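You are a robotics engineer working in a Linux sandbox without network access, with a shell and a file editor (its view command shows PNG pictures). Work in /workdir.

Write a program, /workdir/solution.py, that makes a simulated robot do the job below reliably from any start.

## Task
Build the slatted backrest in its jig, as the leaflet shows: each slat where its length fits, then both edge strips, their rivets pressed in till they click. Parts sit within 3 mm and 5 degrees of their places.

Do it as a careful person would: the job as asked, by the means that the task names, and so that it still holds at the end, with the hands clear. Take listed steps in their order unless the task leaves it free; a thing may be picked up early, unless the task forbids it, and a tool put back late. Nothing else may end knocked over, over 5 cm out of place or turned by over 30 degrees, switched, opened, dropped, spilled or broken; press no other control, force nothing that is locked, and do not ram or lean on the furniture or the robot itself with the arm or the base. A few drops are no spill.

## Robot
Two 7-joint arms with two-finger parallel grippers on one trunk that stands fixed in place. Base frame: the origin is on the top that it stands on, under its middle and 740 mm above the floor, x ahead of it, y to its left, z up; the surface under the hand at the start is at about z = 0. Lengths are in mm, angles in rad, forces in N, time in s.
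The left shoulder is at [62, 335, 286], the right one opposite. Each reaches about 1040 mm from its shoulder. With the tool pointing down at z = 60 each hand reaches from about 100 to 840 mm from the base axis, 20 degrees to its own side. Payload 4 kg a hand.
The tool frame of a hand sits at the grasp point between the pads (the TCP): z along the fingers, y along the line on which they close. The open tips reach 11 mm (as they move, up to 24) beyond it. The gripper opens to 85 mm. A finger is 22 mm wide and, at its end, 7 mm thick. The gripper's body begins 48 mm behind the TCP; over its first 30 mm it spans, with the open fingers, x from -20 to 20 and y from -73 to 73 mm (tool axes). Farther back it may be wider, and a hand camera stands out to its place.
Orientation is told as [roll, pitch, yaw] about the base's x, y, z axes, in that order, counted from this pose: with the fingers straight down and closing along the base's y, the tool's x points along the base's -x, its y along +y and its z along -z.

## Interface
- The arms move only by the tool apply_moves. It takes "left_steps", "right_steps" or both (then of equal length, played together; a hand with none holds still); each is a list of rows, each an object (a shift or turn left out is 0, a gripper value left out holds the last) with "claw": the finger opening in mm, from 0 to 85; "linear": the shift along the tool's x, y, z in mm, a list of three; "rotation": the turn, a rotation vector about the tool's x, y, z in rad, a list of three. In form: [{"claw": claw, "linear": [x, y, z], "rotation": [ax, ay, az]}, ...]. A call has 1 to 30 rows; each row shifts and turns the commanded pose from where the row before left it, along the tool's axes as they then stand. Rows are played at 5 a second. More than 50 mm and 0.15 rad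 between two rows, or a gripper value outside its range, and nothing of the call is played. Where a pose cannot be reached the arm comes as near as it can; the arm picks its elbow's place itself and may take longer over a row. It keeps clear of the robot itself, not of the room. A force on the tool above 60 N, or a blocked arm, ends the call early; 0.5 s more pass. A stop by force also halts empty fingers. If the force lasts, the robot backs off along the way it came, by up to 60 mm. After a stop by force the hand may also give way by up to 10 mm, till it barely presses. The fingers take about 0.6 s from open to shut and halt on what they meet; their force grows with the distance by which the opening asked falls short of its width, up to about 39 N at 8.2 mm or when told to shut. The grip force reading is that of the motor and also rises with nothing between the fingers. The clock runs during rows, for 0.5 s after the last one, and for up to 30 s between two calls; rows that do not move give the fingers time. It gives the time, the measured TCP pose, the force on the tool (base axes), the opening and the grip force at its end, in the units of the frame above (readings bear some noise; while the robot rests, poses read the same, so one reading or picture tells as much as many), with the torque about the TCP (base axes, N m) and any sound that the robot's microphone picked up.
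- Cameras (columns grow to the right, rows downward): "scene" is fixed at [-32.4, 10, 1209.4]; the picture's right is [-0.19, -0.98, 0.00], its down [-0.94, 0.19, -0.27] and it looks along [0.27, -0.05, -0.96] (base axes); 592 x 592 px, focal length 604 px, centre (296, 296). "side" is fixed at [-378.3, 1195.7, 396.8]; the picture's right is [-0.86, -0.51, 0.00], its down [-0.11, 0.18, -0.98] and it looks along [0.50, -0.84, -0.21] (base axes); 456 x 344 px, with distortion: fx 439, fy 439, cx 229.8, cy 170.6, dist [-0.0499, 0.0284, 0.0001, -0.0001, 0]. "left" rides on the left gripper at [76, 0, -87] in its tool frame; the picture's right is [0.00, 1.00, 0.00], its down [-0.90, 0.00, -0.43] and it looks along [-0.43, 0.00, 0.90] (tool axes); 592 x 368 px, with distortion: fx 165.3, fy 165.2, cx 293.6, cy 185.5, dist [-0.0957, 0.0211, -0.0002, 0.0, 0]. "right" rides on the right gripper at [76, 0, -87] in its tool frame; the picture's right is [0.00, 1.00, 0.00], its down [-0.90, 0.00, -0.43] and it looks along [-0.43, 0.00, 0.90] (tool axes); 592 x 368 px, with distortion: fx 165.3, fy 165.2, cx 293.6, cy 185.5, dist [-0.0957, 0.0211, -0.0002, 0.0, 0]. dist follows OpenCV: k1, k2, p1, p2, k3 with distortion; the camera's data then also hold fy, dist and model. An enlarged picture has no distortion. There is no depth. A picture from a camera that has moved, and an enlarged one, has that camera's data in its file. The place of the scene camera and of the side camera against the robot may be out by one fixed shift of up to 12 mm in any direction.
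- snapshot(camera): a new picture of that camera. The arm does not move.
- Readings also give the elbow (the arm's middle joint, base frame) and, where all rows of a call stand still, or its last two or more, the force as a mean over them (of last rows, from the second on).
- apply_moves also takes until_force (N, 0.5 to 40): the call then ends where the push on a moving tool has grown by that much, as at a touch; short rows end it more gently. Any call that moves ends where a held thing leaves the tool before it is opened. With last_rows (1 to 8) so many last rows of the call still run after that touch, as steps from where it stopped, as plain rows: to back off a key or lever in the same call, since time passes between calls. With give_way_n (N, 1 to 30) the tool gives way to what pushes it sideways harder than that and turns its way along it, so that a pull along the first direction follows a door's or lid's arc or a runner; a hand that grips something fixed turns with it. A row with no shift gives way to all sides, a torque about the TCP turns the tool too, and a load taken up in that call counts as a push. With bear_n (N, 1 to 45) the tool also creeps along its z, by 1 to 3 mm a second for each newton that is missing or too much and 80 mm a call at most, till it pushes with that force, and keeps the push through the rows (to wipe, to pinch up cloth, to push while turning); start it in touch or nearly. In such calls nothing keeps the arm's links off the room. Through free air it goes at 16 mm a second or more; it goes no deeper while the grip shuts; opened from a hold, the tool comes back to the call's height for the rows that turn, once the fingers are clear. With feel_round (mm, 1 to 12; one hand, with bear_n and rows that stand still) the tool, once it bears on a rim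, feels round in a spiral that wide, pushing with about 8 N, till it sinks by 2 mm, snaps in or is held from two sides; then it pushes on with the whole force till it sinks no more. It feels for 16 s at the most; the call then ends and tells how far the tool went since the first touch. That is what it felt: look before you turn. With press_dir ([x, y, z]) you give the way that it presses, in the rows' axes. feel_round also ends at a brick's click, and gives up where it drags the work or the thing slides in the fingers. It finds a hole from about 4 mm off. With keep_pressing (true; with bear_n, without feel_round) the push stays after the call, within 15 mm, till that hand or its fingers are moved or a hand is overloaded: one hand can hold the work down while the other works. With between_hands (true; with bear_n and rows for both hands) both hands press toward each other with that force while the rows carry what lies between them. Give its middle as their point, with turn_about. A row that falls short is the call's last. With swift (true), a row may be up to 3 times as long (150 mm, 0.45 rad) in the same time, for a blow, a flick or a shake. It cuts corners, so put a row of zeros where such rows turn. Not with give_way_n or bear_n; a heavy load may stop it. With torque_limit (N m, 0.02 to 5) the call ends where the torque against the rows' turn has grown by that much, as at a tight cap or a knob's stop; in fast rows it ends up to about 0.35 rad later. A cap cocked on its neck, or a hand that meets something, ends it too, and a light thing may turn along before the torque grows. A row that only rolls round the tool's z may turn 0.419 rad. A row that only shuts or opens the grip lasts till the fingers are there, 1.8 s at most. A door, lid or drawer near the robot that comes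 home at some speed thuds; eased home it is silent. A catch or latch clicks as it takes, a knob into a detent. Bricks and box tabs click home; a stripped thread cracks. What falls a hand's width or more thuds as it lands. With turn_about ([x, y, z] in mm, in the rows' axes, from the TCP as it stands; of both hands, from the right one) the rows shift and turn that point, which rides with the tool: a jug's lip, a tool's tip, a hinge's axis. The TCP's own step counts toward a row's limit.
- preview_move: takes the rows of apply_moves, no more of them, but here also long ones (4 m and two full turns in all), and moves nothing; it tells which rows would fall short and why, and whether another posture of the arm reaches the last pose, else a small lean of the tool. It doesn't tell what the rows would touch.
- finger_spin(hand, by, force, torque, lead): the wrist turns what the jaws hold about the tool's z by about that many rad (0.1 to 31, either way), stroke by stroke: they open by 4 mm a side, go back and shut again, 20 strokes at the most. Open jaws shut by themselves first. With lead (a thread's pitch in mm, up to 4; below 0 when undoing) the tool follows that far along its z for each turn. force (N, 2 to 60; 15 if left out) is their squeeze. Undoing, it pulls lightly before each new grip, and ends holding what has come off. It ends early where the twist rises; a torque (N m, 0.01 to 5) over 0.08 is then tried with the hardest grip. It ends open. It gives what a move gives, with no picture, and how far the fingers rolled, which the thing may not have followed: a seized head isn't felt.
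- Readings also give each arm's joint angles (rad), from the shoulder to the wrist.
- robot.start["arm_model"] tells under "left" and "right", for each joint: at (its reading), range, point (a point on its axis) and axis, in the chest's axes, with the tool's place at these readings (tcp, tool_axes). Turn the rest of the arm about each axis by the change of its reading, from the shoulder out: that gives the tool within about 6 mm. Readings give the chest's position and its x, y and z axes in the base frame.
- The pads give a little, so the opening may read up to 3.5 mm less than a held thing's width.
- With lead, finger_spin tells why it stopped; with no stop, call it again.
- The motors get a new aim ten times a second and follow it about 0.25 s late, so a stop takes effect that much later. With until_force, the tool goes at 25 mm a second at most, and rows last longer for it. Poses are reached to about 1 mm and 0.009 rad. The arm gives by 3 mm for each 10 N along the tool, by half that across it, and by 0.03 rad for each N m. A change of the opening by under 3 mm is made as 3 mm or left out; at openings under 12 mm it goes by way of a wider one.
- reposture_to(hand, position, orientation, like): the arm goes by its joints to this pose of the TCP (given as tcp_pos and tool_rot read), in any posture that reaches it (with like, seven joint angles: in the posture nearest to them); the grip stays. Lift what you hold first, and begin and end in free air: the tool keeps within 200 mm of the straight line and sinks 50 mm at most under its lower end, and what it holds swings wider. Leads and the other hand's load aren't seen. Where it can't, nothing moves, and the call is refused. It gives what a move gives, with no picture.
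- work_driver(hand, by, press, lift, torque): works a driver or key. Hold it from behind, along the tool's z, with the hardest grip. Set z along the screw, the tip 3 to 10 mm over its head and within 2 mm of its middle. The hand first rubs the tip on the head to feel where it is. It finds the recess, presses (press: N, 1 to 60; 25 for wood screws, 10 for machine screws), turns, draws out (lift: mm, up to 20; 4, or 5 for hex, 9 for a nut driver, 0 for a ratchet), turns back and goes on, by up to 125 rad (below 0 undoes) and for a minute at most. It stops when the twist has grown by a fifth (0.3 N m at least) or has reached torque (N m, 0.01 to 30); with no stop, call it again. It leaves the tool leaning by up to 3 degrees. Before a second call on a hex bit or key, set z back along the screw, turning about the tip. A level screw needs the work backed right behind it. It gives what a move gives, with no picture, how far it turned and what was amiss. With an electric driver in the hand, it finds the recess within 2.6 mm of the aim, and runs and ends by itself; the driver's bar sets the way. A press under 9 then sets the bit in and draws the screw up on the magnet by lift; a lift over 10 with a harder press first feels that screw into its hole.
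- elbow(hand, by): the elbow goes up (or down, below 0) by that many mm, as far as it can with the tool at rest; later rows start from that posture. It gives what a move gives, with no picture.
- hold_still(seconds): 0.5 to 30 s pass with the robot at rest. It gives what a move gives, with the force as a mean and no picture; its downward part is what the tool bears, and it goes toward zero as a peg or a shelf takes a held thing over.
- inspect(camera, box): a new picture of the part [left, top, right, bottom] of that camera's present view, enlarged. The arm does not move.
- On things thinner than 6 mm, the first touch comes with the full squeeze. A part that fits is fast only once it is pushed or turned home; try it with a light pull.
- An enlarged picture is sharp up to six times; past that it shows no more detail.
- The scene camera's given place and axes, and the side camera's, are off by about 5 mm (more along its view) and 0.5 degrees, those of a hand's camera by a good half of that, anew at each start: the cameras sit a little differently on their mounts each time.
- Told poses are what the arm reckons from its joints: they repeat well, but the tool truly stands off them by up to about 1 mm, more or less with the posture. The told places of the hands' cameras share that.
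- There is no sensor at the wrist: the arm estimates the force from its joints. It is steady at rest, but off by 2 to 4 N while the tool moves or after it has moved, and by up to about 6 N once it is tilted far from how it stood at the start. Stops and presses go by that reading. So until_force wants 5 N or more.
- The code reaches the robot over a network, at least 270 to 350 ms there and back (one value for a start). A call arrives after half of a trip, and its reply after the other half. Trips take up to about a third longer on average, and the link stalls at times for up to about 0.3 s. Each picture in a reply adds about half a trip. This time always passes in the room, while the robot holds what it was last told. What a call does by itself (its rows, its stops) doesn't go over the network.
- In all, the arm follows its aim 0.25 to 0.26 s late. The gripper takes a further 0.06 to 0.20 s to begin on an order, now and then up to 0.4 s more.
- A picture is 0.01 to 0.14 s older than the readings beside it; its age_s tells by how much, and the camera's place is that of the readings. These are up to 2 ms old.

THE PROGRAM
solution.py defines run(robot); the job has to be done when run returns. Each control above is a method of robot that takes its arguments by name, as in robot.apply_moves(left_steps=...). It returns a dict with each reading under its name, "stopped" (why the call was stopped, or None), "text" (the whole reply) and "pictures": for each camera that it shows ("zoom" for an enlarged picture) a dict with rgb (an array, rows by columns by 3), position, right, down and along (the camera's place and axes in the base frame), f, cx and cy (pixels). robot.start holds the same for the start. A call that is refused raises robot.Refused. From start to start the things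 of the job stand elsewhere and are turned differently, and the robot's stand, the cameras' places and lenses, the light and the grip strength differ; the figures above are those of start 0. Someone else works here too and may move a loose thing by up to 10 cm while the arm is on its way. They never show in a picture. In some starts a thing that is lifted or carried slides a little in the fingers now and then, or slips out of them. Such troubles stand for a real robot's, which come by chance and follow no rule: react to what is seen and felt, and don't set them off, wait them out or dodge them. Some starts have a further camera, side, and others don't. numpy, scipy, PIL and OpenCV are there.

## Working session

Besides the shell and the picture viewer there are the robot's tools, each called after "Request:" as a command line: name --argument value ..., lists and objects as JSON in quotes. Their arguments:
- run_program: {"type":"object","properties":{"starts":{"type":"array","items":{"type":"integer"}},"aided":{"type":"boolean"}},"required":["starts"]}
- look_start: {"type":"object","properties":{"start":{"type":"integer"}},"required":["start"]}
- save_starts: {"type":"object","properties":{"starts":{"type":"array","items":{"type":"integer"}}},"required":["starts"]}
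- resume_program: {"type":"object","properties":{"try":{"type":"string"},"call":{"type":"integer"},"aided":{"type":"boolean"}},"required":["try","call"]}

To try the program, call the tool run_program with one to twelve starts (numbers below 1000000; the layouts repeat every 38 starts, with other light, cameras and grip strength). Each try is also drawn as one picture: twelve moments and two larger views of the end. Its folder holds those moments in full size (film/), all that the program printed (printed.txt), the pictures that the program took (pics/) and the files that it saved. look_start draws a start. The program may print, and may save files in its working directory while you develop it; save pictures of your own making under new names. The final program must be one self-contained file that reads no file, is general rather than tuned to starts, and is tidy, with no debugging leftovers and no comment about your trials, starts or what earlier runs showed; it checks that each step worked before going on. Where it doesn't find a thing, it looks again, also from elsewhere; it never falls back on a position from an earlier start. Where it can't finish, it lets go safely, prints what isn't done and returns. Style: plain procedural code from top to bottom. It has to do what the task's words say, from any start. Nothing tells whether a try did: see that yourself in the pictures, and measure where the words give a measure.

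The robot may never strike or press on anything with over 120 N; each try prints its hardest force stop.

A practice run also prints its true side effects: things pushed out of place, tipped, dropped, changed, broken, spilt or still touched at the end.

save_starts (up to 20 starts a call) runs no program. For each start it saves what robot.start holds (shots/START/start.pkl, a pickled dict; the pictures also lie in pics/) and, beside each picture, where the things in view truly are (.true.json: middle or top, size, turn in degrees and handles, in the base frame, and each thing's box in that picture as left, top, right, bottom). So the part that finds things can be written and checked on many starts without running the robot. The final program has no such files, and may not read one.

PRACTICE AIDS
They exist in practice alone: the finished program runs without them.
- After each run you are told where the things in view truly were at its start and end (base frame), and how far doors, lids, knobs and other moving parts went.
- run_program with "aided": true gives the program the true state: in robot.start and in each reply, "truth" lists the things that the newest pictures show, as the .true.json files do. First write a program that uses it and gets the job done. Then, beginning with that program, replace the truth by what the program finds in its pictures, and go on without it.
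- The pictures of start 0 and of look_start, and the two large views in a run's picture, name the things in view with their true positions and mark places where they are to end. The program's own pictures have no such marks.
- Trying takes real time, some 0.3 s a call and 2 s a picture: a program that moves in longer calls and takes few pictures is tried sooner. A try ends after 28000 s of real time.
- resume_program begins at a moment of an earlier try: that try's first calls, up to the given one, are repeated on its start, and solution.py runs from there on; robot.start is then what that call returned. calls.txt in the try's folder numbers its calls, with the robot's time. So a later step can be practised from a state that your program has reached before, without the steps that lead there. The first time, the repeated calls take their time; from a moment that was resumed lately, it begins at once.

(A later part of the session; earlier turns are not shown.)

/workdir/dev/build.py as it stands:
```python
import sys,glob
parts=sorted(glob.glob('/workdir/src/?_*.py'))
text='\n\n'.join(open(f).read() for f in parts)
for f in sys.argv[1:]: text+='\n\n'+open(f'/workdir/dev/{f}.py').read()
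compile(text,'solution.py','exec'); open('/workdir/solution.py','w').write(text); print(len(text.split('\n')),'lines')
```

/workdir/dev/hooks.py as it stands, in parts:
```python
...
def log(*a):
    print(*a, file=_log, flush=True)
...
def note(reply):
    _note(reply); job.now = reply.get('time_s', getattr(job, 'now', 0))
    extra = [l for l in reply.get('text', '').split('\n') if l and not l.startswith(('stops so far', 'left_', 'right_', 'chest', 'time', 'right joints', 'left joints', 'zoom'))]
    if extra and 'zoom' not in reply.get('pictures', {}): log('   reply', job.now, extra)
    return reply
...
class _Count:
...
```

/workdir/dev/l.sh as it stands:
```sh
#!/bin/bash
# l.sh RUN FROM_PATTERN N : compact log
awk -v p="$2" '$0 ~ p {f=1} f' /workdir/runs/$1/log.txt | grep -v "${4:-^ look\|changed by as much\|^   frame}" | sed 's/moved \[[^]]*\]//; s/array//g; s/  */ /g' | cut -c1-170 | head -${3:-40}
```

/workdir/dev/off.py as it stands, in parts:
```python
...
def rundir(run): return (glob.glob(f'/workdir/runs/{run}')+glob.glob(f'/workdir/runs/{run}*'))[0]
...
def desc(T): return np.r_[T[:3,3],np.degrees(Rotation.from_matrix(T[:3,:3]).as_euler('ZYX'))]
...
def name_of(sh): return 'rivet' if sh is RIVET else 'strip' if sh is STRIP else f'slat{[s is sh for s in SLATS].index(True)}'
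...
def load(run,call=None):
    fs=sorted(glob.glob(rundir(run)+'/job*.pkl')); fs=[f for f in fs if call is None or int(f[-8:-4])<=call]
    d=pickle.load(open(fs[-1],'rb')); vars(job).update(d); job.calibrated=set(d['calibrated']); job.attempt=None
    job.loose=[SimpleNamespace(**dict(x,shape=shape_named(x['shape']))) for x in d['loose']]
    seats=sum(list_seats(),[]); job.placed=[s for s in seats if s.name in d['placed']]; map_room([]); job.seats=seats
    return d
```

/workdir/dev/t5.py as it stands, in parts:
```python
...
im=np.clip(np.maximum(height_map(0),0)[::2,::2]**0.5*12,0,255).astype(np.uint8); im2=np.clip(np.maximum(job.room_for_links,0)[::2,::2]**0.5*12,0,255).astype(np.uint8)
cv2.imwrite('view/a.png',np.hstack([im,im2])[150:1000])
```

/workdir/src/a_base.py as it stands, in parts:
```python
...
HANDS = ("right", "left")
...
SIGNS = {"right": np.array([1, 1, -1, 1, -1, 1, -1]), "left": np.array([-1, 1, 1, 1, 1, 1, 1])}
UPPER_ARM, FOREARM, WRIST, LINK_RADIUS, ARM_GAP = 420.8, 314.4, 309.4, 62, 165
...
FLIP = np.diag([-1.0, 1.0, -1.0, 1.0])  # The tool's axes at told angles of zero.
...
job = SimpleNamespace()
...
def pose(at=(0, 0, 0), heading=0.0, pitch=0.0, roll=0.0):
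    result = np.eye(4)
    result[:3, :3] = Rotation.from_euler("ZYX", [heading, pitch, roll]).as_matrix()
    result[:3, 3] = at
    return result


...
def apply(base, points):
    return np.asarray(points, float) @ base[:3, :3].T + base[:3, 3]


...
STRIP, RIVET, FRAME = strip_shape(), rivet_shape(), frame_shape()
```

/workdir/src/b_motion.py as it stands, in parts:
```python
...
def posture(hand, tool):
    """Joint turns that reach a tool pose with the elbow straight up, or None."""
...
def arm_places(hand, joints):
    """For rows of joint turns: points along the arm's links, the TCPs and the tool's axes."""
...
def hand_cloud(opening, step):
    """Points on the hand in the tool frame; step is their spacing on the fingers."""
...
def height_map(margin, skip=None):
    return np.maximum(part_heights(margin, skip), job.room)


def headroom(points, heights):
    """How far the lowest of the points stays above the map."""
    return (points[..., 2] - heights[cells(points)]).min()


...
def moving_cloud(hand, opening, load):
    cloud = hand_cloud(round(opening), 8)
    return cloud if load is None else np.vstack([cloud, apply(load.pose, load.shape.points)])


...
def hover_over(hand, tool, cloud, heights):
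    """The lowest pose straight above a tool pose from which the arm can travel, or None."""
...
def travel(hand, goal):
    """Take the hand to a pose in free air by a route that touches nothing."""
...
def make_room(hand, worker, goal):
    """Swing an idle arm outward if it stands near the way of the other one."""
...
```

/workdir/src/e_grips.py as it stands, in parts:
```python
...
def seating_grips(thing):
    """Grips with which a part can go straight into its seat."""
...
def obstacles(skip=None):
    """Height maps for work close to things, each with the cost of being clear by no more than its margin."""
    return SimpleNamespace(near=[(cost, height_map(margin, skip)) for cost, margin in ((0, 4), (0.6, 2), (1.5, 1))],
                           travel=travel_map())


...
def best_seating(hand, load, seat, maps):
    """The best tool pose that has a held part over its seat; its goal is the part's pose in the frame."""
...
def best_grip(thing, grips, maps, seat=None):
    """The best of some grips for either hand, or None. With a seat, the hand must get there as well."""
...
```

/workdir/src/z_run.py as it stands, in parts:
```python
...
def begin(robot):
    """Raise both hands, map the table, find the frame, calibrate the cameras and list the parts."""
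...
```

```bash
cd /workdir; cat > /tmp/a.py <<'E'
exec(open('/workdir/dev/off.py').read())
d=load('022_start9',469)
print('frame',desc(job.frame),[ (h,desc(job.arm[h].tool),job.arm[h].joints) for h in HANDS])
for x in job.loose: print(name_of(x.shape),desc(x.pose),x.share)
print([(s.hand,desc(s.tool)) for s in job.setbacks])
thing=SimpleNamespace(shape=RIVET,pose=pose([373.95,222.53,7.9],*np.radians([60,-3.1,0])))
job.loose=[x for x in job.loose if norm(x.pose[:3,3]-thing.pose[:3,3])>20]
maps=obstacles()
g=best_grip(thing,seating_grips(thing),maps); print(g.hand,g.cost,g.total,desc(g.tool))
for seat in job.seats[9:]:
    print(seat.name,seat.pose[:3,3])
    g2=best_grip(thing,seating_grips(thing),maps,seat); print(g2 and (g2.hand,g2.cost,g2.total,desc(g2.tool)))
    for h in HANDS:
        s=best_seating(h,SimpleNamespace(shape=RIVET,pose=inv(g.tool)@thing.pose),seat,maps); print('  ',h,s and (s.total,desc(s.tool),posture(h,s.tool)))
T=pose([445,225,66],*np.radians([-60,-34,180])); print(posture('left',T))
d=load('022_start9',414); print([ (h,desc(job.arm[h].tool),job.arm[h].joints) for h in HANDS])
E
python /tmp/a.py; grep -n "refused\|reposture" runs/022_start9/calls.txt | sed -n 1,3p;  sed -n 386,400p runs/022_start9/calls.txt | cut -c1-250
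```

```text
frame [362.58 -14.05  23.87   0.06   0.     0.  ] [('right', array([ 247.2 , -517.5 ,  340.  ,  -45.07,    0.  ,  179.89]), array([-0.72, -0.11, -0.07,  1.85, -0.01,  1.4 ,  0.01])), ('left', array([376.7 , 227.6 ,  65.  ,  60.08,   5.79, 179.89]), array([-0.23,  0.5 ,  0.02,  2.19, -0.22,  0.49, -1.07]))]
rivet [ 319.92 -529.11    6.95  161.12    0.      0.  ] 0.5
rivet [441.51 209.6   12.38  48.74   0.45 -17.76] 1.0
rivet [374.56 223.41   8.35  60.09   2.5    1.38] 1.0
[('left', array([400.58, 103.55,  64.33,  -9.63,   0.  , 180.  ])), ('left', array([445.  , 225.  ,  26.9 , -60.  , -34.38, 180.  ])), ('left', array([480.  , 225.  ,  26.9 , -60.  , -34.38, 180.  ])), ('left', array([445.  , 225.  ,  28.14, -90.  , -28.65, 180.  ]))]
5:5 16.9 s reposture_to
6:6 18.7 s reposture_to
8:8 23.0 s reposture_to
386 692.0 s apply_moves
387 693.4 s apply_moves
388 694.9 s apply_moves
389 701.7 s reposture_to
390 703.9 s reposture_to
391 705.5 s reposture_to
392 707.3 s reposture_to
393 709.0 s reposture_to
394 714.0 s reposture_to
395 715.6 s reposture_to
396 717.2 s reposture_to
397 718.9 s reposture_to
398 729.4 s reposture_to
399 732.3 s apply_moves
400 734.0 s apply_movesTraceback (most recent call last):
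  File "/tmp/a.py", line 9, in <module>
    g=best_grip(thing,seating_grips(thing),maps); print(g.hand,g.cost,g.total,desc(g.tool))
                                                        ^^^^^^
AttributeError: 'NoneType' object has no attribute 'hand'
```

```bash
cd /workdir; for r in runs/02[12]_*; do echo $r $(grep -c refused $r/log.txt); done; grep -B1 refused runs/022_start1/log.txt | sed 's/array//g; s/  */ /g' | cut -c1-200 | head -40; python - <<'E'
import pickle
d=pickle.load(open('/workdir/shots/9/start.pkl','rb'))
for h in ('left','right'): print(h,[j['range'] for j in d['arm_model'][h]['joints']] if 'joints' in d['arm_model'][h] else d['arm_model'][h])
E
```

```text
runs/021_start0 0
runs/021_start14 0
runs/021_start2 0
runs/022_start0 0
runs/022_start1 36
runs/022_start13 2
runs/022_start14 0
runs/022_start16 0
runs/022_start2 0
runs/022_start27 2
runs/022_start9 12
took rivet left cost 0.7/1.0 [ 304.95 -381.84 24.35 -89.86 -48.19 180. ] open 26 width 14.4 39.3 t 915.2
 refused reposture_to it found no way there; nothing moved
 plan left [([ 245., -250., 88., 120., 24., 180.]), ([ 245., -250., 78., 120., 24., 180.])] 0.1
 refused reposture_to it found no way there; nothing moved
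 plan left [([ 303., -382., 73., -89., -48., 180.]), ([ 245., -250., 78., 120., 24., 180.])] 0.1
 refused reposture_to it found no way there; nothing moved
 plan left [([ 303., -383., 84., -89., -48., 180.]), ([ 245., -250., 78., 120., 24., 180.])] 0.1
 refused reposture_to it found no way there; nothing moved
 plan left [([ 303., -382., 93., -89., -48., 180.]), ([ 245., -250., 78., 120., 24., 180.])] 0.1
 refused reposture_to it found no way there; nothing moved
 plan left [([ 245., -250., 103., 120., 24., 180.]), ([ 245., -250., 78., 120., 24., 180.])] 0.1
 refused reposture_to it found no way there; nothing moved
--
 plan left [([ 261., -39., 130., -151., 0., 180.]), ([ 130., -160., 65., -150., -43., 180.])] 0.3
 refused reposture_to it found no way there; nothing moved
 plan left [([ 291., -21., 130., -147., 0., -180.]), ([ 130., -160., 65., -150., -43., 180.])] 0.2
 refused reposture_to it found no way there; nothing moved
 plan left [([ 276., -30., 130., -149., 0., -180.]), ([ 130., -160., 65., -150., -43., 180.])] 0.2
 refused reposture_to it found no way there; nothing moved
 plan left [([ 303., -382., 138., -89., -48., 180.]), ([ 130., -160., 65., -150., -43., 180.])] 0.2
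 refused reposture_to it found no way there; nothing moved
 plan left [([ 222., 31., 130., -151., 0., 180.]), ([ 130., -160., 65., -150., -43., 180.])] 0.3
 refused reposture_to it found no way there; nothing moved
 plan left [([ 247., 46., 130., -147., 0., -180.]), ([ 130., -160., 65., -150., -43., 180.])] 0.3
 refused reposture_to it found no way there; nothing moved
--
 plan left [([ 148., -208., 108., -100., -56., -180.]), ([ 251., -244., 75., 90., 36., 180.])] 0.1
 refused reposture_to it found no way there; nothing moved
 plan left [([ 251., -244., 85., 90., 36., 180.]), ([ 251., -244., 75., 90., 36., 180.])] 0.1
 refused reposture_to it found no way there; nothing moved
 plan left [([ 148., -207., 117., -100., -56., -180.]), ([ 251., -244., 75., 90., 36., 180.])] 0.1
 refused reposture_to it found no way there; nothing moved
 plan left [([ 148., -207., 127., -100., -56., -180.]), ([ 251., -244., 75., 90., 36., 180.])] 0.1
 refused reposture_to it found no way there; nothing moved
 plan left [([ 148., -207., 137., -100., -56., -180.]), ([ 251., -244., 75., 90., 36., 180.])] 0.1
 refused reposture_to it found no way there; nothing moved
 plan left [([ 148., -207., 147., -100., -56., -180.]), ([ 251., -244., 75., 90., 36., 180.])] 0.1
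 refused reposture_to it found no way there; nothing moved
--
 plan left [([ 231., -54., 130., -156., 0., -180.]), ([ 130., -195., 66., -150., -43., 180.])] 0.2
left {'at': [0.46618, 0.69499, -0.27576, 0.86376, 0.17558, 1.60082, 2.46702], 'range': [[-3.05433, 3.05433], [-2.19911, 2.19911], [-3.05433, 3.05433], [0.03491, 2.53073], [-3.05433, 3.05433], [-2.04204, 2.04204], [-3.05433, 3.05433]], 'point': [[60.0, 330.0, -128.3], [62.4, 334.8, 0.0], [185.6, 279.9, 161.6], [302.1, 214.5, 324.3], [460.8, 79.5, 331.8], [543.4, 13.2, 335.0], [543.3, 13.1, 167.5]], 'axis': [[0.0, 0.0, -1.0], [0.4494, 0.8933, 0.0], [0.5721, -0.2878, 0.768], [0.6193, 0.7656, -0.1744], [0.7805, -0.6244, 0.0305], [0.6247, 0.7809, 0.0003], [0.0005, -0.0001, -1.0]], 'slides': [False, False, False, False, False, False, False], 'tcp': [543.4, 13.0, 25.5], 'tool_axes': [[-1.0, 0.0003, -0.0005], [0.0003, 1.0, -0.0001], [0.0005, -0.0001, -1.0]]}
right {'at': [-0.90181, 0.68749, -1.61949, 1.65632, 0.68714, 1.53484, 2.38028], 'range': [[-3.05433, 3.05433], [-2.19911, 2.19911], [-3.05433, 3.05433], [0.03491, 2.53073], [-3.05433, 3.05433], [-2.04204, 2.04204], [-3.05433, 3.05433]], 'point': [[60.0, -330.0, -128.3], [55.8, -333.3, 0.0], [133.6, -442.0, 162.6], [213.1, -543.1, 329.2], [360.6, -395.8, 325.9], [437.2, -322.7, 322.2], [437.2, -322.5, 154.7]], 'axis': [[0.0, 0.0, 1.0], [0.7845, 0.6201, 0.0], [-0.3936, 0.4979, -0.7728], [-0.5169, 0.5753, 0.6339], [-0.7238, -0.6891, 0.0353], [-0.6896, 0.7242, -0.0001], [-0.0005, -0.0004, 1.0]], 'slides': [False, False, False, False, False, False, False], 'tcp': [437.2, -322.4, 12.7], 'tool_axes': [[-1.0, 0.0004, -0.0005], [0.0004, 1.0, 0.0004], [0.0005, 0.0004, -1.0]]}
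```

```bash
cd /workdir; cat > /tmp/a.py <<'E'
exec(open('/workdir/dev/off.py').read())
for run in ('022_start1','022_start13','022_start27','022_start9'):
    L=open(rundir(run)+'/log.txt').read().split('\n'); seen=set()
    for i,l in enumerate(L):
        if 'refused' in l:
            for m in (L[i-1],L[i+1]):
                if m.startswith('  plan') and 'array' in m:
                    h=m.split()[1]; R=eval(m[m.index('['):m.rindex(']')+1],{'array':np.array})
                    for r in R:
                        key=tuple(r[[0,1,3,4]])
                        if key in seen: continue
                        seen.add(key); T=pose(r[:3],*np.radians(r[3:])); J=posture(h,T)
                        if r is R[-1]:
                            w=T[:3,3]-WRIST*T[:3,2]
                            print(run,h,r,J,'wrist',w.round(),'trunk dist',norm(w[:2]).round(), norm(r[:2]).round())
d=load('022_start9',469)
thing=SimpleNamespace(shape=RIVET,pose=pose([373.95,222.53,7.9],*np.radians([60,-3.1,0])))
job.loose=[x for x in job.loose if norm(x.pose[:3,3]-thing.pose[:3,3])>20]
maps=obstacles()
import collections
for h in HANDS:
    c=collections.Counter()
    for g in seating_grips(thing):
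        pts=apply(g.tool,hand_cloud(round(g.opening),2))
        c['head' if headroom(pts,maps.near[-1][1])<=1.2 else 'post' if posture(h,g.tool) is None else 'hover' if hover_over(h,g.tool,moving_cloud(h,g.opening,None),maps.travel) is None else 'ok']+=1
    print(h,c)
im=np.clip(np.maximum(height_map(0),0)[::2,::2]**0.5*12,0,255).astype(np.uint8); cv2.imwrite('view/a.png',im[200:900,100:600].T[::-1,::-1])
E
python /tmp/a.py; ls runs/022_start9 | grep -v pkl
```

```text
022_start1 left [ 130. -160.   65. -150.  -43.  180.] [-0.99  0.83  0.    1.82 -1.06  0.89  2.49] wrist [313. -54. 291.] trunk dist 317.0 206.0
022_start1 left [ 251. -244.   75.   90.   36.  180.] [-1.12  0.73  0.    1.89  1.34 -0.27  2.19] wrist [251. -62. 325.] trunk dist 259.0 350.0
022_start1 left [ 130. -195.   66. -150.  -43.  180.] [-1.03  0.87  0.    1.71 -1.04  0.91  2.4 ] wrist [313. -89. 292.] trunk dist 325.0 234.0
022_start1 left [ 165. -195.   65. -150.  -46.  180.] [-0.95  0.92  0.    1.63 -1.01  1.    2.42] wrist [358. -84. 280.] trunk dist 367.0 255.0
022_start1 left [ 260. -245.   73.   59.   40.  180.] [-0.93  0.85  0.    1.65 -1.16  0.71 -1.02] wrist [362. -75. 310.] trunk dist 370.0 357.0
022_start13 left [478.   1.  79.  60.  24. 180.] [-0.43  0.8   0.    1.53 -0.53  0.92 -1.13] wrist [541. 110. 362.] trunk dist 552.0 478.0
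022_start27 right [ 207. -305.   74.   75.   40.  180.] [ 0.83  0.64  0.    2.37 -0.42  0.82 -0.08] wrist [ 258. -113.  311.] trunk dist 282.0 369.0
022_start9 left [445. 225.  66. -60. -34. 180.] [ 0.15  0.61  0.    2.34  1.5  -0.55 -0.35] wrist [358. 375. 323.] trunk dist 519.0 499.0
right Counter({'head': 36})
left Counter({'head': 36})
calls.txt
film
film.png
log.txt
pics
printed.txt
room.png
solution.py
```

View /workdir/view/a.png

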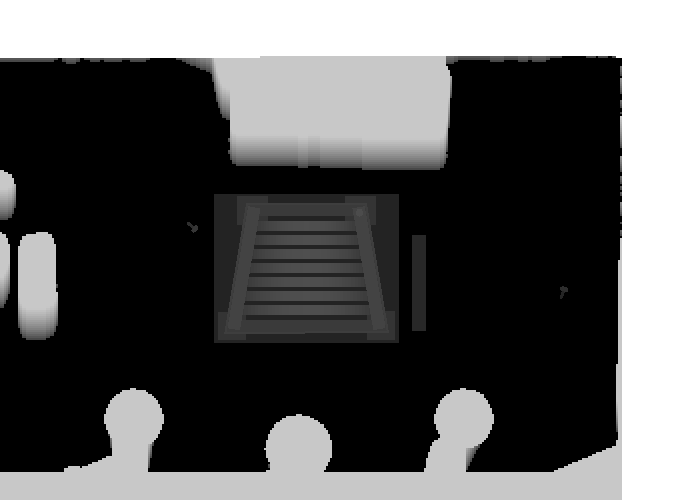

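```bash
cd /workdir; cat > dev/x4.py <<'E'
def run(robot):
    robot = _Count(robot)
    begin(robot)
    def P(r): return pose(r[:3], *np.radians(r[3:]))
    def go(h, T, like=True):
        k = dict(like=(SIGNS[h] * posture(h, T)).tolist()) if like else {}
        try:
            r = note(robot.reposture_to(hand=h, position=T[:3, 3].tolist(), orientation=Rotation.from_matrix((T @ FLIP)[:3, :3]).as_euler("xyz").tolist(), **k))
            job.arm[h].aim = T
            print('   ok like', like, job.arm[h].joints, 'want', posture(h, T), r['stopped']); return True
        except robot.Refused as e:
            print('   refused like', like, str(e)[:60]); return False
    def prev(h, T):
        c = inv(job.arm[h].tool) @ T
        r = robot.preview_move(**{h + '_steps': [{'linear': c[:3, 3].tolist(), 'rotation': Rotation.from_matrix(c[:3, :3]).as_rotvec().tolist()}]})
        print('   preview', r['text'][:260].replace('\n', ' | '))
    for h, a, b in (('left', [166, 87, 90, -79, 0, 180], [445, 225, 66, -60, -34, 180]),
                    ('left', [303, -382, 93, -89, -48, 180], [245, -250, 88, 120, 24, 180]),
                    ('left', [261, -39, 130, -151, 0, 180], [130, -160, 75, -150, -43, 180]),
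                    ('left', [148, -207, 117, -100, -56, 180], [251, -244, 85, 90, 36, 180]),
                    ('left', [148, -207, 117, -100, -56, 180], [260, -245, 83, 59, 40, 180])):
        print(h, a, b, posture(h, P(a)), posture(h, P(b)))
        try:
            travel(h, P(a)); make_room('right', h, P(b))
        except Setback as e:
            print('  start not reached', e); continue
        print('   other', desc(job.arm['right'].tool), job.arm['right'].joints)
        prev(h, P(b))
        if go(h, P(b)): continue
        J0, J1 = job.arm[h].joints, posture(h, P(b))
        for s in (0.33, 0.66, 0.85, 1):
            _, tcp, ax = arm_places(h, (J0 + s * (J1 - J0))[None]); T = np.eye(4); T[:3, :3] = ax[0]; T[:3, 3] = tcp[0]
            print('  share', s, desc(T))
            if posture(h, T) is not None and not go(h, T):
                prev(h, T); break
E
python dev/build.py hooks x4
```

```text
1949 lines
```

Request:
run_program --starts '[9]'

```text
start 9: the program ran to its end; ended at 197 s after 56 calls; force stops 0; side effects: none; picture: runs/023_start9/film.png
truly, at the start (base frame, mm): back slat middle [173.0, 197.0, 14.0], turned 1.0 degrees; back slat middle [372.0, 262.0, 14.0], turned 5.0 degrees; back slat middle [409.0, 327.0, 14.0], turned 3.0 degrees; back slat middle [363.0, 372.0, 14.0], turned 0.0 degrees; back slat middle [356.0, -290.0, 14.0], turned 0.0 degrees; back slat middle [402.0, -337.0, 14.0], turned 0.0 degrees; back slat middle [398.0, -386.0, 14.0], turned -3.0 degrees; edge strip middle [395.0, 421.0, 4.0], turned -89.0 degrees; edge strip middle [338.0, -475.0, 4.0], turned -90.0 degrees; push rivet middle [318.0, -527.0, 8.0], turned -107.0 degrees; push rivet middle [351.0, -268.0, 8.0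], turned -107.0 degrees; push rivet middle [282.0, -204.0, 10.0], turned -92.0 degrees; push rivet middle [516.0, -248.0, 8.0], turned -100.0 degrees; leaflet middle [664.0, -81.0, 133.0], turned -91.0 degrees; backrest frame middle [361.0, -15.0, 19.0], turned -90.0 degrees
truly, at the end (base frame, mm): back slat middle [173.0, 197.0, 14.0], turned 1.0 degrees; back slat middle [372.0, 262.0, 14.0], turned 5.0 degrees; back slat middle [409.0, 327.0, 14.0], turned 3.0 degrees; back slat middle [363.0, 372.0, 14.0], turned 0.0 degrees; back slat middle [356.0, -290.0, 14.0], turned 0.0 degrees; back slat middle [402.0, -337.0, 14.0], turned 0.0 degrees; back slat middle [398.0, -386.0, 14.0], turned -3.0 degrees; edge strip middle [395.0, 421.0, 4.0], turned -89.0 degrees; edge strip middle [338.0, -475.0, 4.0], turned -90.0 degrees; push rivet middle [318.0, -527.0, 8.0], turned -107.0 degrees; push rivet middle [351.0, -268.0, 8.0], turned -107.0 degrees; push rivet middle [282.0, -204.0, 10.0], turned -92.0 degrees; push rivet middle [516.0, -248.0, 8.0], turned -100.0 degrees; backrest frame middle [360.0, -16.0, 19.0], turned -90.0 degrees; leaflet middle [664.0, -81.0, 133.0], turned -91.0 degrees
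left [166, 87, 90, -79, 0, 180] [445, 225, 66, -60, -34, 180] [-1.16  0.32  0.    2.39 -0.    0.43  0.22] [ 0.15  0.61  0.    2.34  1.5  -0.55 -0.35]
   other [ 325.   -330.1   339.9     0.09    0.    180.  ] [ 0.05 -0.11 -0.05  1.85 -0.01  1.4  -0.  ]
   preview every row is in reach
   ok like True [ 0.16  0.61 -0.01  2.34  1.49 -0.55 -0.34] want [ 0.15  0.61  0.    2.34  1.5  -0.55 -0.35] None
left [303, -382, 93, -89, -48, 180] [245, -250, 88, 120, 24, 180] [-1.11  0.92  0.    1.52  1.32 -0.33 -1.  ] [-1.32  0.71  0.    1.69  0.32  0.35  2.59]
   other [ 247.2  -517.    339.6   -44.9     0.   -179.89] [-0.76 -0.11 -0.02  1.85 -0.    1.4  -0.01]
   preview every row is in reach
   ok like True [-1.28  0.72 -0.05  1.68  0.4   0.36  2.52] want [-1.32  0.71  0.    1.69  0.32  0.35  2.59] None
left [261, -39, 130, -151, 0, 180] [130, -160, 75, -150, -43, 180] [-1.07  0.48  0.    1.86  0.    0.8   1.56] [-0.99  0.81  0.    1.81 -1.05  0.91  2.47]
   other [ 247.3  -517.    339.6   -44.9     0.   -179.89] [-0.76 -0.11 -0.02  1.85 -0.    1.4  -0.01]
   preview every row is in reach
   ok like True [-0.95  0.81 -0.06  1.81 -1.01  0.87  2.44] want [-0.99  0.81  0.    1.81 -1.05  0.91  2.47] None
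left [148, -207, 117, -100, -56, 180] [251, -244, 85, 90, 36, 180] [-1.13  0.72  0.    2.31  0.66 -0.88 -0.09] [-1.12  0.71  0.    1.89  1.43 -0.26  2.09]
   other [ 247.3  -517.    339.6   -44.9     0.   -179.89] [-0.76 -0.11 -0.02  1.85 -0.    1.4  -0.01]
   preview every row is in reach
   ok like True [-1.1   0.71 -0.03  1.89  1.45 -0.24  2.09] want [-1.12  0.71  0.    1.89  1.43 -0.26  2.09] None
left [148, -207, 117, -100, -56, 180] [260, -245, 83, 59, 40, 180] [-1.13  0.72  0.    2.31  0.66 -0.88 -0.09] [-0.93  0.84  0.    1.65 -1.13  0.72 -1.05]
   other [ 247.3  -517.    339.6   -44.9     0.   -179.89] [-0.76 -0.11 -0.02  1.85 -0.    1.4  -0.01]
   preview every row is in reach
   ok like True [-0.91  0.84 -0.02  1.65 -1.12  0.7  -1.05] want [-0.93  0.84  0.    1.65 -1.13  0.72 -1.05] None
```

```bash
cd /workdir; cat > dev/x4.py <<'E'
def run(robot):
    vars(job).update(robot=robot, arm={hand: SimpleNamespace(load=None) for hand in HANDS}, clicks=0)
    note(robot.start); note(robot.hold_still(seconds=0.5))
    for h in HANDS: print(h, desc(job.arm[h].tool), job.arm[h].joints, job.arm[h].opening); job.arm[h].aim = job.arm[h].tool
    def P(r): return pose(r[:3], *np.radians(r[3:]))
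    def go(h, T, like=True):
        k = dict(like=(SIGNS[h] * posture(h, T)).tolist()) if like else {}
        try:
            r = note(robot.reposture_to(hand=h, position=T[:3, 3].tolist(), orientation=Rotation.from_matrix((T @ FLIP)[:3, :3]).as_euler("xyz").tolist(), **k))
            job.arm[h].aim = T
            print(desc(T), 'ok like', like, job.arm[h].joints, 'want', posture(h, T), r['stopped']); return True
        except robot.Refused as e:
            print(desc(T), 'refused like', like, str(e)[:60]); return False
    h = 'left'; home = job.arm[h].tool
    for b in ([445, 225, 66, -60, -34, 180], [445, 225, 150, -60, -34, 180], [445, 225, 66, -60, -29, 180], [445, 225, 66, -60, -20, 180], [445, 225, 66, -60, 0, 180],
              [445, 225, 66, -90, -34, 180], [445, 225, 66, -30, -34, 180], [445, 225, 66, -60, -45, 180], [445, 225, 66, -60, 34, 180], [300, 150, 90, -60, -34, 180], [300, 150, 90, -79, -34, 180]):
        if posture(h, P(b)) is None: print(b, 'no posture'); continue
        if go(h, P(b)): go(h, home)
    go(h, P([445, 225, 90, -60, 0, 180])); go(h, P([445, 225, 66, -60, -34, 180])); go(h, home)
    go(h, P([445, 225, 66, -60, -34, 180]), False)
E
python dev/build.py hooks x4
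```

```text
1934 lines
```

Request:
resume_program --try "022_start9" --call 389

```text
start 9: the program ran to its end; ended at 799 s after 20 calls; force stops 0; side effects: none; picture: runs/024_start9/film.png
truly, at the start (base frame, mm): back slat middle [173.0, 197.0, 14.0], turned 1.0 degrees; back slat middle [372.0, 262.0, 14.0], turned 5.0 degrees; back slat middle [409.0, 327.0, 14.0], turned 3.0 degrees; back slat middle [363.0, 372.0, 14.0], turned 0.0 degrees; back slat middle [356.0, -290.0, 14.0], turned 0.0 degrees; back slat middle [402.0, -337.0, 14.0], turned 0.0 degrees; back slat middle [398.0, -386.0, 14.0], turned -3.0 degrees; edge strip middle [395.0, 421.0, 4.0], turned -89.0 degrees; edge strip middle [338.0, -475.0, 4.0], turned -90.0 degrees; push rivet middle [318.0, -527.0, 8.0], turned -107.0 degrees; push rivet middle [351.0, -268.0, 8.0], turned -107.0 degrees; push rivet middle [282.0, -204.0, 10.0], turned -92.0 degrees; push rivet middle [516.0, -248.0, 8.0], turned -100.0 degrees; leaflet middle [664.0, -81.0, 133.0], turned -91.0 degrees; backrest frame middle [361.0, -15.0, 19.0], turned -90.0 degrees
truly, at the end (base frame, mm): back slat middle [360.0, -16.0, 30.0], turned 90.0 degrees; back slat middle [276.0, -16.0, 30.0], turned -90.0 degrees; back slat middle [416.0, -16.0, 30.0], turned 90.0 degrees; back slat middle [332.0, -16.0, 30.0], turned 90.0 degrees; back slat middle [444.0, -17.0, 30.0], turned -90.0 degrees; back slat middle [304.0, -16.0, 30.0], turned -90.0 degrees; back slat middle [388.0, -16.0, 30.0], turned -90.0 degrees; edge strip middle [354.0, 85.0, 32.0], turned -94.0 degrees; edge strip middle [360.0, -141.0, 28.0], turned -80.0 degrees; push rivet middle [318.0, -527.0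, 8.0], turned -107.0 degrees; push rivet middle [351.0, -268.0, 8.0], turned -107.0 degrees; push rivet middle [350.0, 115.0, 32.0], turned 109.0 degrees; push rivet middle [471.0, -122.0, 30.0], turned 84.0 degrees; backrest frame middle [360.0, -16.0, 19.0], turned -90.0 degrees; arm pad middle [326.0, 520.0, 14.0], turned -90.0 degrees; leaflet middle [664.0, -81.0, 133.0], turned -91.0 degrees
.] ok like True [ 0.09  0.57 -0.02  2.3  -1.49  0.44  2.56] want [ 0.08  0.57  0.    2.3  -1.5   0.45  2.56] None
[165.9   87.1   90.1  -79.22   0.   179.77] ok like True [-1.14  0.32 -0.02  2.39  0.01  0.43  0.22] want [-1.16  0.32  0.    2.39 -0.01  0.43  0.24] None
[445. 225.  66. -60. -20. 180.] ok like True [-0.    0.54 -0.04  2.22 -0.97  0.33  1.93] want [-0.04  0.53  0.    2.22 -1.    0.35  1.95] None
[165.9   87.1   90.1  -79.22   0.   179.77] ok like True [-1.14  0.32 -0.02  2.39  0.    0.43  0.23] want [-1.16  0.32  0.    2.39 -0.01  0.43  0.24] None
[445. 225.  66. -60.   0. 180.] ok like True [-0.26  0.57 -0.01  1.99  0.01  0.58  0.78] want [-0.27  0.57  0.    1.99 -0.    0.57  0.78] None
[165.9   87.1   90.1  -79.22   0.   179.77] ok like True [-1.13  0.32 -0.02  2.39  0.    0.43  0.23] want [-1.16  0.32  0.    2.39 -0.01  0.43  0.24] None
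[445. 225.  66. -90. -34. 180.] ok like True [ 0.21  0.69 -0.05  2.05 -0.89  0.74  2.51] want [ 0.17  0.69  0.    2.05 -0.92  0.76  2.54] None
[165.9   87.1   90.1  -79.22   0.   179.77] ok like True [-1.13  0.32 -0.02  2.39  0.01  0.43  0.22] want [-1.16  0.32  0.    2.39 -0.01  0.43  0.24] None
[445, 225, 66, -30, -34, 180] no posture
[445. 225.  66. -60. -45. 180.] ok like True [ 0.19  0.67 -0.64  2.29  0.95  0.08 -0.03] want [ 0.3   0.73  0.    2.39  1.37 -0.78 -0.03] stopped (left hand): the held thing left the tool; the commanded pose is now the measured one
[165.9   87.1   90.1  -79.22   0.   179.77] ok like True [-1.13  0.32 -0.03  2.39  0.01  0.43  0.23] want [-1.16  0.32  0.    2.39 -0.01  0.43  0.24] None
[445. 225.  66. -60.  34. 180.] ok like True [-0.5   0.88  0.01  1.52  0.3   1.28  0.39] want [-0.5   0.88  0.    1.52  0.31  1.28  0.38] None
[165.9   87.1   90.1  -79.22   0.   179.77] ok like True [-1.12  0.32 -0.04  2.39  0.02  0.43  0.21] want [-1.16  0.32  0.    2.39 -0.01  0.43  0.24] None
[300, 150, 90, -60, -34, 180] no posture
[300, 150, 90, -79, -34, 180] no posture
[445. 225.  90. -60.   0. 180.] ok like True [-0.27  0.52  0.02  1.97 -0.02  0.65  0.81] want [-0.27  0.52  0.    1.97 -0.    0.65  0.78] None
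[445. 225.  66. -60. -34. 180.] refused like True it found no way there; nothing moved
[165.9   87.1   90.1  -79.22   0.   179.77] ok like True [-1.12  0.32 -0.04  2.39  0.03  0.43  0.2 ] want [-1.16  0.32  0.    2.39 -0.01  0.43  0.24] None
[445. 225.  66. -60. -34. 180.] ok like False [ 0.17  0.61 -0.02  2.34  1.49 -0.54 -0.35] want [ 0.15  0.61  0.    2.34  1.5  -0.55 -0.35] None
```

```bash
cd /workdir; head -12 runs/024_start9/printed.txt | cut -c1-200; dev/l.sh 022_start9 '== strip 1' 70 '^ look\|changed by as much\|  part\|  plan.*\[(' | cut -c1-130 | sed -n 18,70p
```

```text
right [ 247.1  -517.5   340.    -45.13    0.    179.89] [-0.72 -0.11 -0.07  1.85 -0.01  1.4   0.01] 20.1
left [165.9   87.1   90.1  -79.22   0.   179.77] [-1.12  0.32 -0.04  2.39  0.02  0.43  0.2 ] 6.1
[445. 225.  66. -60. -34. 180.] refused like True it found no way there; nothing moved
[445. 225. 150. -60. -34. 180.] ok like True [ 0.19  0.36 -0.05  2.27 -1.14  0.59  2.2 ] want [ 0.15  0.36  0.    2.27 -1.15  0.61  2.2 ] None
[165.9   87.1   90.1  -79.22   0.   179.77] ok like True [-1.14  0.32 -0.02  2.39  0.    0.43  0.23] want [-1.16  0.32  0.    2.39 -0.01  0.43  0.24] None
[445. 225.  66. -60. -29. 180.] ok like True [ 0.09  0.57 -0.02  2.3  -1.49  0.44  2.56] want [ 0.08  0.57  0.    2.3  -1.5   0.45  2.56] None
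[165.9   87.1   90.1  -79.22   0.   179.77] ok like True [-1.14  0.32 -0.02  2.39  0.01  0.43  0.22] want [-1.16  0.32  0.    2.39 -0.01  0.43  0.24] None
[445. 225.  66. -60. -20. 180.] ok like True [-0.    0.54 -0.04  2.22 -0.97  0.33  1.93] want [-0.04  0.53  0.    2.22 -1.    0.35  1.95] None
[165.9   87.1   90.1  -79.22   0.   179.77] ok like True [-1.14  0.32 -0.02  2.39  0.    0.43  0.23] want [-1.16  0.32  0.    2.39 -0.01  0.43  0.24] None
[445. 225.  66. -60.   0. 180.] ok like True [-0.26  0.57 -0.01  1.99  0.01  0.58  0.78] want [-0.27  0.57  0.    1.99 -0.    0.57  0.78] None
[165.9   87.1   90.1  -79.22   0.   179.77] ok like True [-1.13  0.32 -0.02  2.39  0.    0.43  0.23] want [-1.16  0.32  0.    2.39 -0.01  0.43  0.24] None
[445. 225.  66. -90. -34. 180.] ok like True [ 0.21  0.69 -0.05  2.05 -0.89  0.74  2.51] want [ 0.17  0.69  0.    2.05 -0.92  0.76  2.54] None
== strip 2 pic 98 call 276 t 495.9
 misfit [335.21 -23.57] [-18.32 313.89 -23.57 10.61 0. 0. ]
 fit strip pics [98, 99] [395.67 421.57 0.2 0.91 0.48 0.27] 0.77/1.00
took strip left cost 1.8/1.8 [435.62 423.45 26.76 0.98 0. 180. ] open 32 width 23.5 47.1 t 511.3
 fit strip pics [100, 101] [361.43 110.64 38.47 -9.3 -0.36 -0.17] 0.69/1.00
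 fit strip pics [102] [361.39 110.56 39.07 -9.29 -0.39 -0.17] 0.71/1.00
 fit strip pics [100, 101] [361.43 110.65 38.55 -9.3 -0.35 -0.17] 0.69/1.00
 frame [362.43 -14.64 23.87 0.11 -0.02 0.01] 0.1
 misfit [ 0.83 15.32] [-0.78 0.16 14.57 0.25 -0.35 -0.19]
 fit strip pics [103, 104] [361.48 109.6 30.41 -9.33 0.19 -0.17] 0.73/1.00
 frame [362.38 -14.61 23.87 0.02 0. 0. ] 0.0
 misfit [1.45 6.94] [-0.71 -0.92 6.54 0.31 0.18 -0.17]
 fit strip pics [105, 106] [362.11 110.53 30.53 -9.82 0.04 -0.23] 0.74/1.00
 frame [362.28 -14.57 23.87 0.05 -0.01 0. ] 0.0
 misfit [0.53 6.76] [-0.08 0.1 6.65 -0.2 0.05 -0.24]
 touch True [401.2 102.7 52.2] [-0.6 -0.1 1.9]
 fit strip pics [107, 108] [362.37 110.23 25.95 -9.86 0.06 -0.23] 0.75/1.00
 frame [362.26 -14.58 23.87 0.03 -0.01 0. ] 0.0
 misfit [0.68 2.21] [ 0.2 -0.16 2.07 -0.23 0.07 -0.24]
 fit strip pics [109, 110] [362.49 110.28 25.57 -9.96 1.04 -0.27] 0.79/1.00
 frame [362.58 -14.75 23.87 0.14 -0.01 0.01] 0.0
 misfit [0.94 3.94] [ 0.21 0.06 1.69 -0.43 1.05 -0.27]
!!!! strip 2 the part does not lie in its seat pic 111 t 537.1
== strip 2 pic 111 call 308 t 537.1
 frame [362.54 -14.32 24.4 0.08 -0.02 0.06] 0.0
examined strip [362.33 111.09 24.89 -9.82 -0.18 2.93] 1.00/1.00 cpu 0.5
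 misfit [0.91 1.41] [-0.11 0.4 1.02 -0.23 -0.18 2.93]
 frame [362.58 -14.05 24.41 0.06 -0.03 0.01] 1.2
 fit strip pics [113, 114] [ 362.41 -138.48 24.5 9.74 -0.41 1.15] 0.99/1.00
 misfit [0.6 0.94] [-0.2 0.61 0.12 0.01 -0.38 1.14]
 fit strip pics [113, 114] [362.27 109.97 25.65 -9.79 -0.03 0.07] 0.81/1.00
 misfit [1.37 1.22] [-0.02 -1. 1.21 -0.18 -0. 0.05]
reviewed []
== rivet 1 pic 115 call 316 t 551.3
examined rivet [ 521.89 -251.3 7.92 151.37 -3.58 -0.08] 0.96/1.00 cpu 1.2
 fit rivet pics [117] [ 520.91 -251.73 8.48 151.57 -3.43 -0.09] 1.00/1.00
took rivet right cost 1.1/1.1 [ 521.06 -250.84 26.71 151.37 0. 180. ] open 26 width 15.0 47.9 t 585.9
 plan right [([ 474., -257., 90., 100., 0., -180.]), ([ 480., -260., 65., -60., 6., 180.])] 0.1
set down right cost 2.8/2.8 [ 480. -260. 25.88 -60. 5.73 180. ] open 0 [ 478.66 -257.74 8.08 -59.69 1.81 0.04] cpu 0.9 t 606.6
== rivet 1 pic 118 call 336 t 606.6
examined rivet [ 479.25 -258.81 7.83 -59.81 -1.56 -0.01] 0.98/1.00 cpu 1.0
 plan left [([430., 132., 130., -28., 0., 180.]), ([ 472., -246., 62., -60., -52., 180.])] 0.1
 fit rivet pics [120] [ 479.22 -257.92 6.8 -59.77 -3.39 -0.01] 1.00/1.00
took rivet left cost 2.0/2.3 [ 471.9 -246.18 24.53 -59.81 -51.56 180. ] open 26 width 14.3 48.2 t 637.9
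 plan left [([275., 67., 130., -45., 0., 180.]), ([ 478., -104., 74., 75., 40., -180.])] 0.5
 fit rivet pics [121] [ 473.74 -120.23 58.88 48.66 87.09 -26.48] 1.00/1.00
 fit strip pics [121] [ 361.83 -139.79 23.87 9.68 -0.09 -0.04] 0.96/0.67
 fit rivet pics [122] [ 466.43 -119.1 66.11 11.76 89.63 -63.37] 0.93/1.00
 fit strip pics [122] [ 362.02 -139.95 23.87 9.69 -0.08 -0.05] 0.97/0.80
 touch True [ 470.4 -103.4 65.7] [-0.1 -1.1 2.7]
 fit rivet pics [123] [ 465.68 -120.28 51.41 151.93 89.44 76.8 ] 0.96/1.00
 fit strip pics [123] [ 361.99 -140.95 23.87 9.67 -0.09 -0.03] 0.84/0.40
 touch False [ 477.9 -104.2 55.4] [-2.4 1.3 3.9]
```

View /workdir/runs/022_start9/film.png

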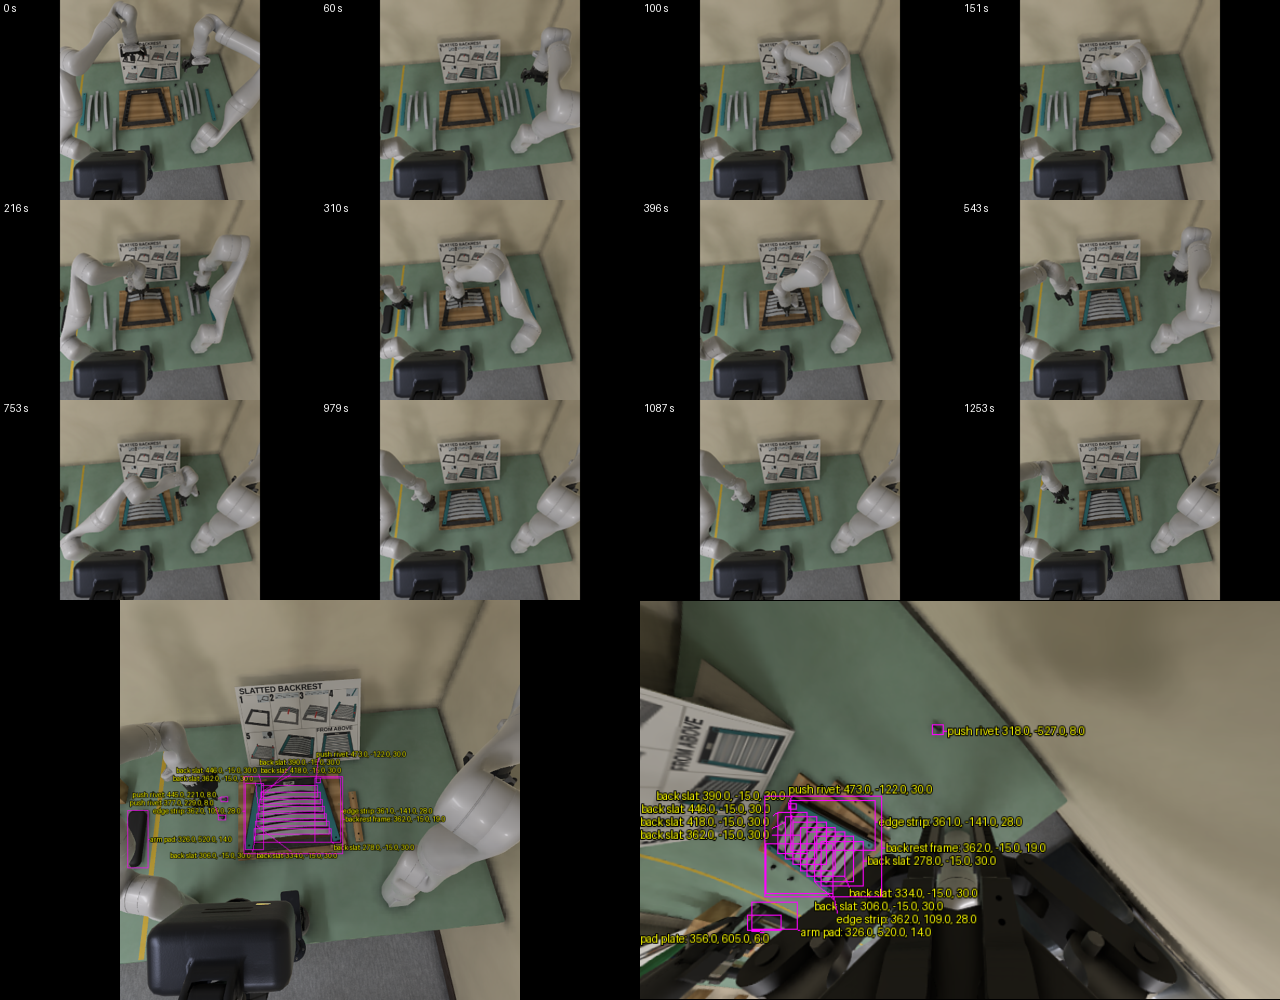

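```bash
cd /workdir; tail -22 runs/024_start9/calls.txt; tail -22 runs/023_start9/calls.txt; cat > /tmp/a.py <<'E'
exec(open('/workdir/dev/off.py').read())
def fk(h,J):
    _,tcp,ax=arm_places(h,np.array([J],float)); T=np.eye(4); T[:3,:3]=ax[0]; T[:3,3]=tcp[0]; return T
print(desc(fk('left',[0.19,0.67,-0.64,2.29,0.95,0.08,-0.03])))
def path(a,b):
    J0,J1=[posture('left',pose(r[:3],*np.radians(r[3:]))) for r in (a,b)]
    J=np.linspace(J0,J1,21); _,tcp,ax=arm_places('left',J); line=np.linspace(tcp[0],tcp[-1],21)
    print(a,b,'dev',norm(tcp-line,axis=1).max().round(),'minz',tcp[:,2].min().round(),'maxtilt',np.degrees(np.arccos(-ax[:,2,2])).max().round(), 'dq',abs(J1-J0).max().round(2))
H=[166,87,90,-79,0,180]
for b in ([445, 225, 66, -60, -34, 180], [445, 225, 150, -60, -34, 180], [445, 225, 66, -60, -29, 180], [445, 225, 66, -60, -20, 180],[445, 225, 66, -90, -34, 180],[445, 225, 66, -60, -45, 180]): path(H,b)
path([445,225,90,-60,0,180],[445,225,66,-60,-34,180])
path([303, -382, 93, -89, -48, 180], [245, -250, 88, 120, 24, 180]); path([261, -39, 130, -151, 0, 180], [130, -160, 65, -150, -43, 180]); path([148, -207, 117, -100, -56, 180], [251, -244, 85, 90, 36, 180])
E
python /tmp/a.py; grep -B3 -A3 refused runs/022_start13/log.txt runs/022_start27/log.txt -h | sed 's/array//g; s/  */ /g' | cut -c1-200
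```

```text
386 692.0 s apply_moves
387 693.4 s apply_moves
388 694.9 s apply_moves
389 701.7 s reposture_to
390 703.1 s hold_still
391 710.6 s reposture_to
392 717.6 s reposture_to
393 726.1 s reposture_to
394 734.6 s reposture_to
395 740.6 s reposture_to
396 746.6 s reposture_to
397 749.9 s reposture_to
398 753.2 s reposture_to
399 761.5 s reposture_to
400 769.8 s reposture_to
401 774.7 s reposture_to
402 779.1 s reposture_to
403 782.6 s reposture_to
404 786.2 s reposture_to
405 789.5 s reposture_to
406 793.2 s reposture_to
407 798.6 s reposture_to
35 115.9 s reposture_to
36 116.4 s inspect
37 117.0 s inspect
38 125.7 s reposture_to
39 130.3 s reposture_to
40 130.8 s preview_move
41 136.1 s reposture_to
42 139.3 s reposture_to
43 140.8 s reposture_to
44 145.0 s reposture_to
45 145.5 s preview_move
46 156.7 s reposture_to
47 160.7 s reposture_to
48 161.2 s preview_move
49 165.2 s reposture_to
50 169.5 s reposture_to
51 175.2 s reposture_to
52 175.6 s preview_move
53 182.8 s reposture_to
54 190.3 s reposture_to
55 190.7 s preview_move
56 196.9 s reposture_to
[401.21 132.86  49.33 -68.76 -22.39 179.11]
[166, 87, 90, -79, 0, 180] [445, 225, 66, -60, -34, 180] dev 98.0 minz 66.0 maxtilt nan dq 1.5
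[166, 87, 90, -79, 0, 180] [445, 225, 150, -60, -34, 180] dev 55.0 minz 90.0 maxtilt nan dq 1.98
[166, 87, 90, -79, 0, 180] [445, 225, 66, -60, -29, 180] dev 69.0 minz 66.0 maxtilt nan dq 2.34
[166, 87, 90, -79, 0, 180] [445, 225, 66, -60, -20, 180] dev 55.0 minz 66.0 maxtilt nan dq 1.73
[166, 87, 90, -79, 0, 180] [445, 225, 66, -90, -34, 180] dev 44.0 minz 65.0 maxtilt nan dq 2.32
[166, 87, 90, -79, 0, 180] [445, 225, 66, -60, -45, 180] dev 101.0 minz 51.0 maxtilt nan dq 1.46
[445, 225, 90, -60, 0, 180] [445, 225, 66, -60, -34, 180] dev 122.0 minz 60.0 maxtilt 34.0 dq 1.5
[303, -382, 93, -89, -48, 180] [245, -250, 88, 120, 24, 180] dev 47.0 minz 88.0 maxtilt 48.0 dq 3.59
[261, -39, 130, -151, 0, 180] [130, -160, 65, -150, -43, 180] dev 34.0 minz 65.0 maxtilt nan dq 1.06
[148, -207, 117, -100, -56, 180] [251, -244, 85, 90, 36, 180] dev 41.0 minz 80.0 maxtilt 56.0 dq 2.18
 fit rivet pics [193] [ 340.51 -400. 9.23 -90.16 17.87 -0.05] moved [ 0.29 0.26 1.06 -0.16 0.31 -0. ] 1.00/1.00
took rivet left cost 0.7/0.9 [ 340.25 -384.4 24.28 -89.99 -48.44 180. ] open 26 width 14.4 39.0 t 1243.9
 plan left [([316., 106., 90., 18., 0., 180.]), ([478., 1., 79., 60., 24., 180.])] 0.1
 refused reposture_to it found no way there; nothing moved
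 plan left [([316., 106., 90., 24., 0., 180.]), ([478., 1., 79., 60., 24., 180.])] 0.1
 refused reposture_to it found no way there; nothing moved
 plan left [([316., 106., 90., 49., 0., 180.]), ([478., 1., 79., 60., 24., 180.])] 0.2
 fit rivet pics [194] [473.06 -8. 60.98 159.98 89.18 99.51] moved [-0.68 -0.21 1.13 0.91 -0.04 -0. ] 0.98/1.00
 fit strip pics [194] [363.16 9.14 24.07 -9.5 -0.03 -0.01] moved [ 1.99 -0.26 0. -0.12 -0.03 -0.01] 0.66/0.80
--
 fit rivet pics [166] [ 403.12 -715.43 6.99 -1.19 -3.14 0.25] moved [-0.14 0.95 -0.96 -0.05 1.2 -0. ] 1.00/1.00
took rivet right cost 2.0/2.5 [ 387.77 -716.07 23.93 -1.15 -54.33 180. ] open 26 width 14.4 41.6 t 886.6
 plan right [([ 325., -330., 130., 5., 0., 180.]), ([ 207., -305., 74., 75., 40., 180.])] 0.2
 refused reposture_to it found no way there; nothing moved
 plan right [([ 325., -330., 130., 0., 0., 180.]), ([ 207., -305., 74., 75., 40., 180.])] 0.2
 refused reposture_to it found no way there; nothing moved
 plan right [([ 325., -330., 130., -14., 0., 180.]), ([ 207., -305., 74., 75., 40., 180.])] 0.2
 fit rivet pics [167] [ 202.56 -320.59 59.42 -57.72 88.43 -132.68] moved [ 0.7 -0.06 0.23 -1.02 0.84 -0.01] 1.00/1.00
 fit strip pics [167] [ 312.09 -338.59 23.84 -9.8 -0.01 0.01] moved [-1.35 1.4 -0. -0.05 -0.01 0.01] 0.62/1.00/tmp/a.py:8: RuntimeWarning: invalid value encountered in arccos
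  print(a,b,'dev',norm(tcp-line,axis=1).max().round(),'minz',tcp[:,2].min().round(),'maxtilt',np.degrees(np.arccos(-ax[:,2,2])).max().round(), 'dq',abs(J1-J0).max().round(2))
```

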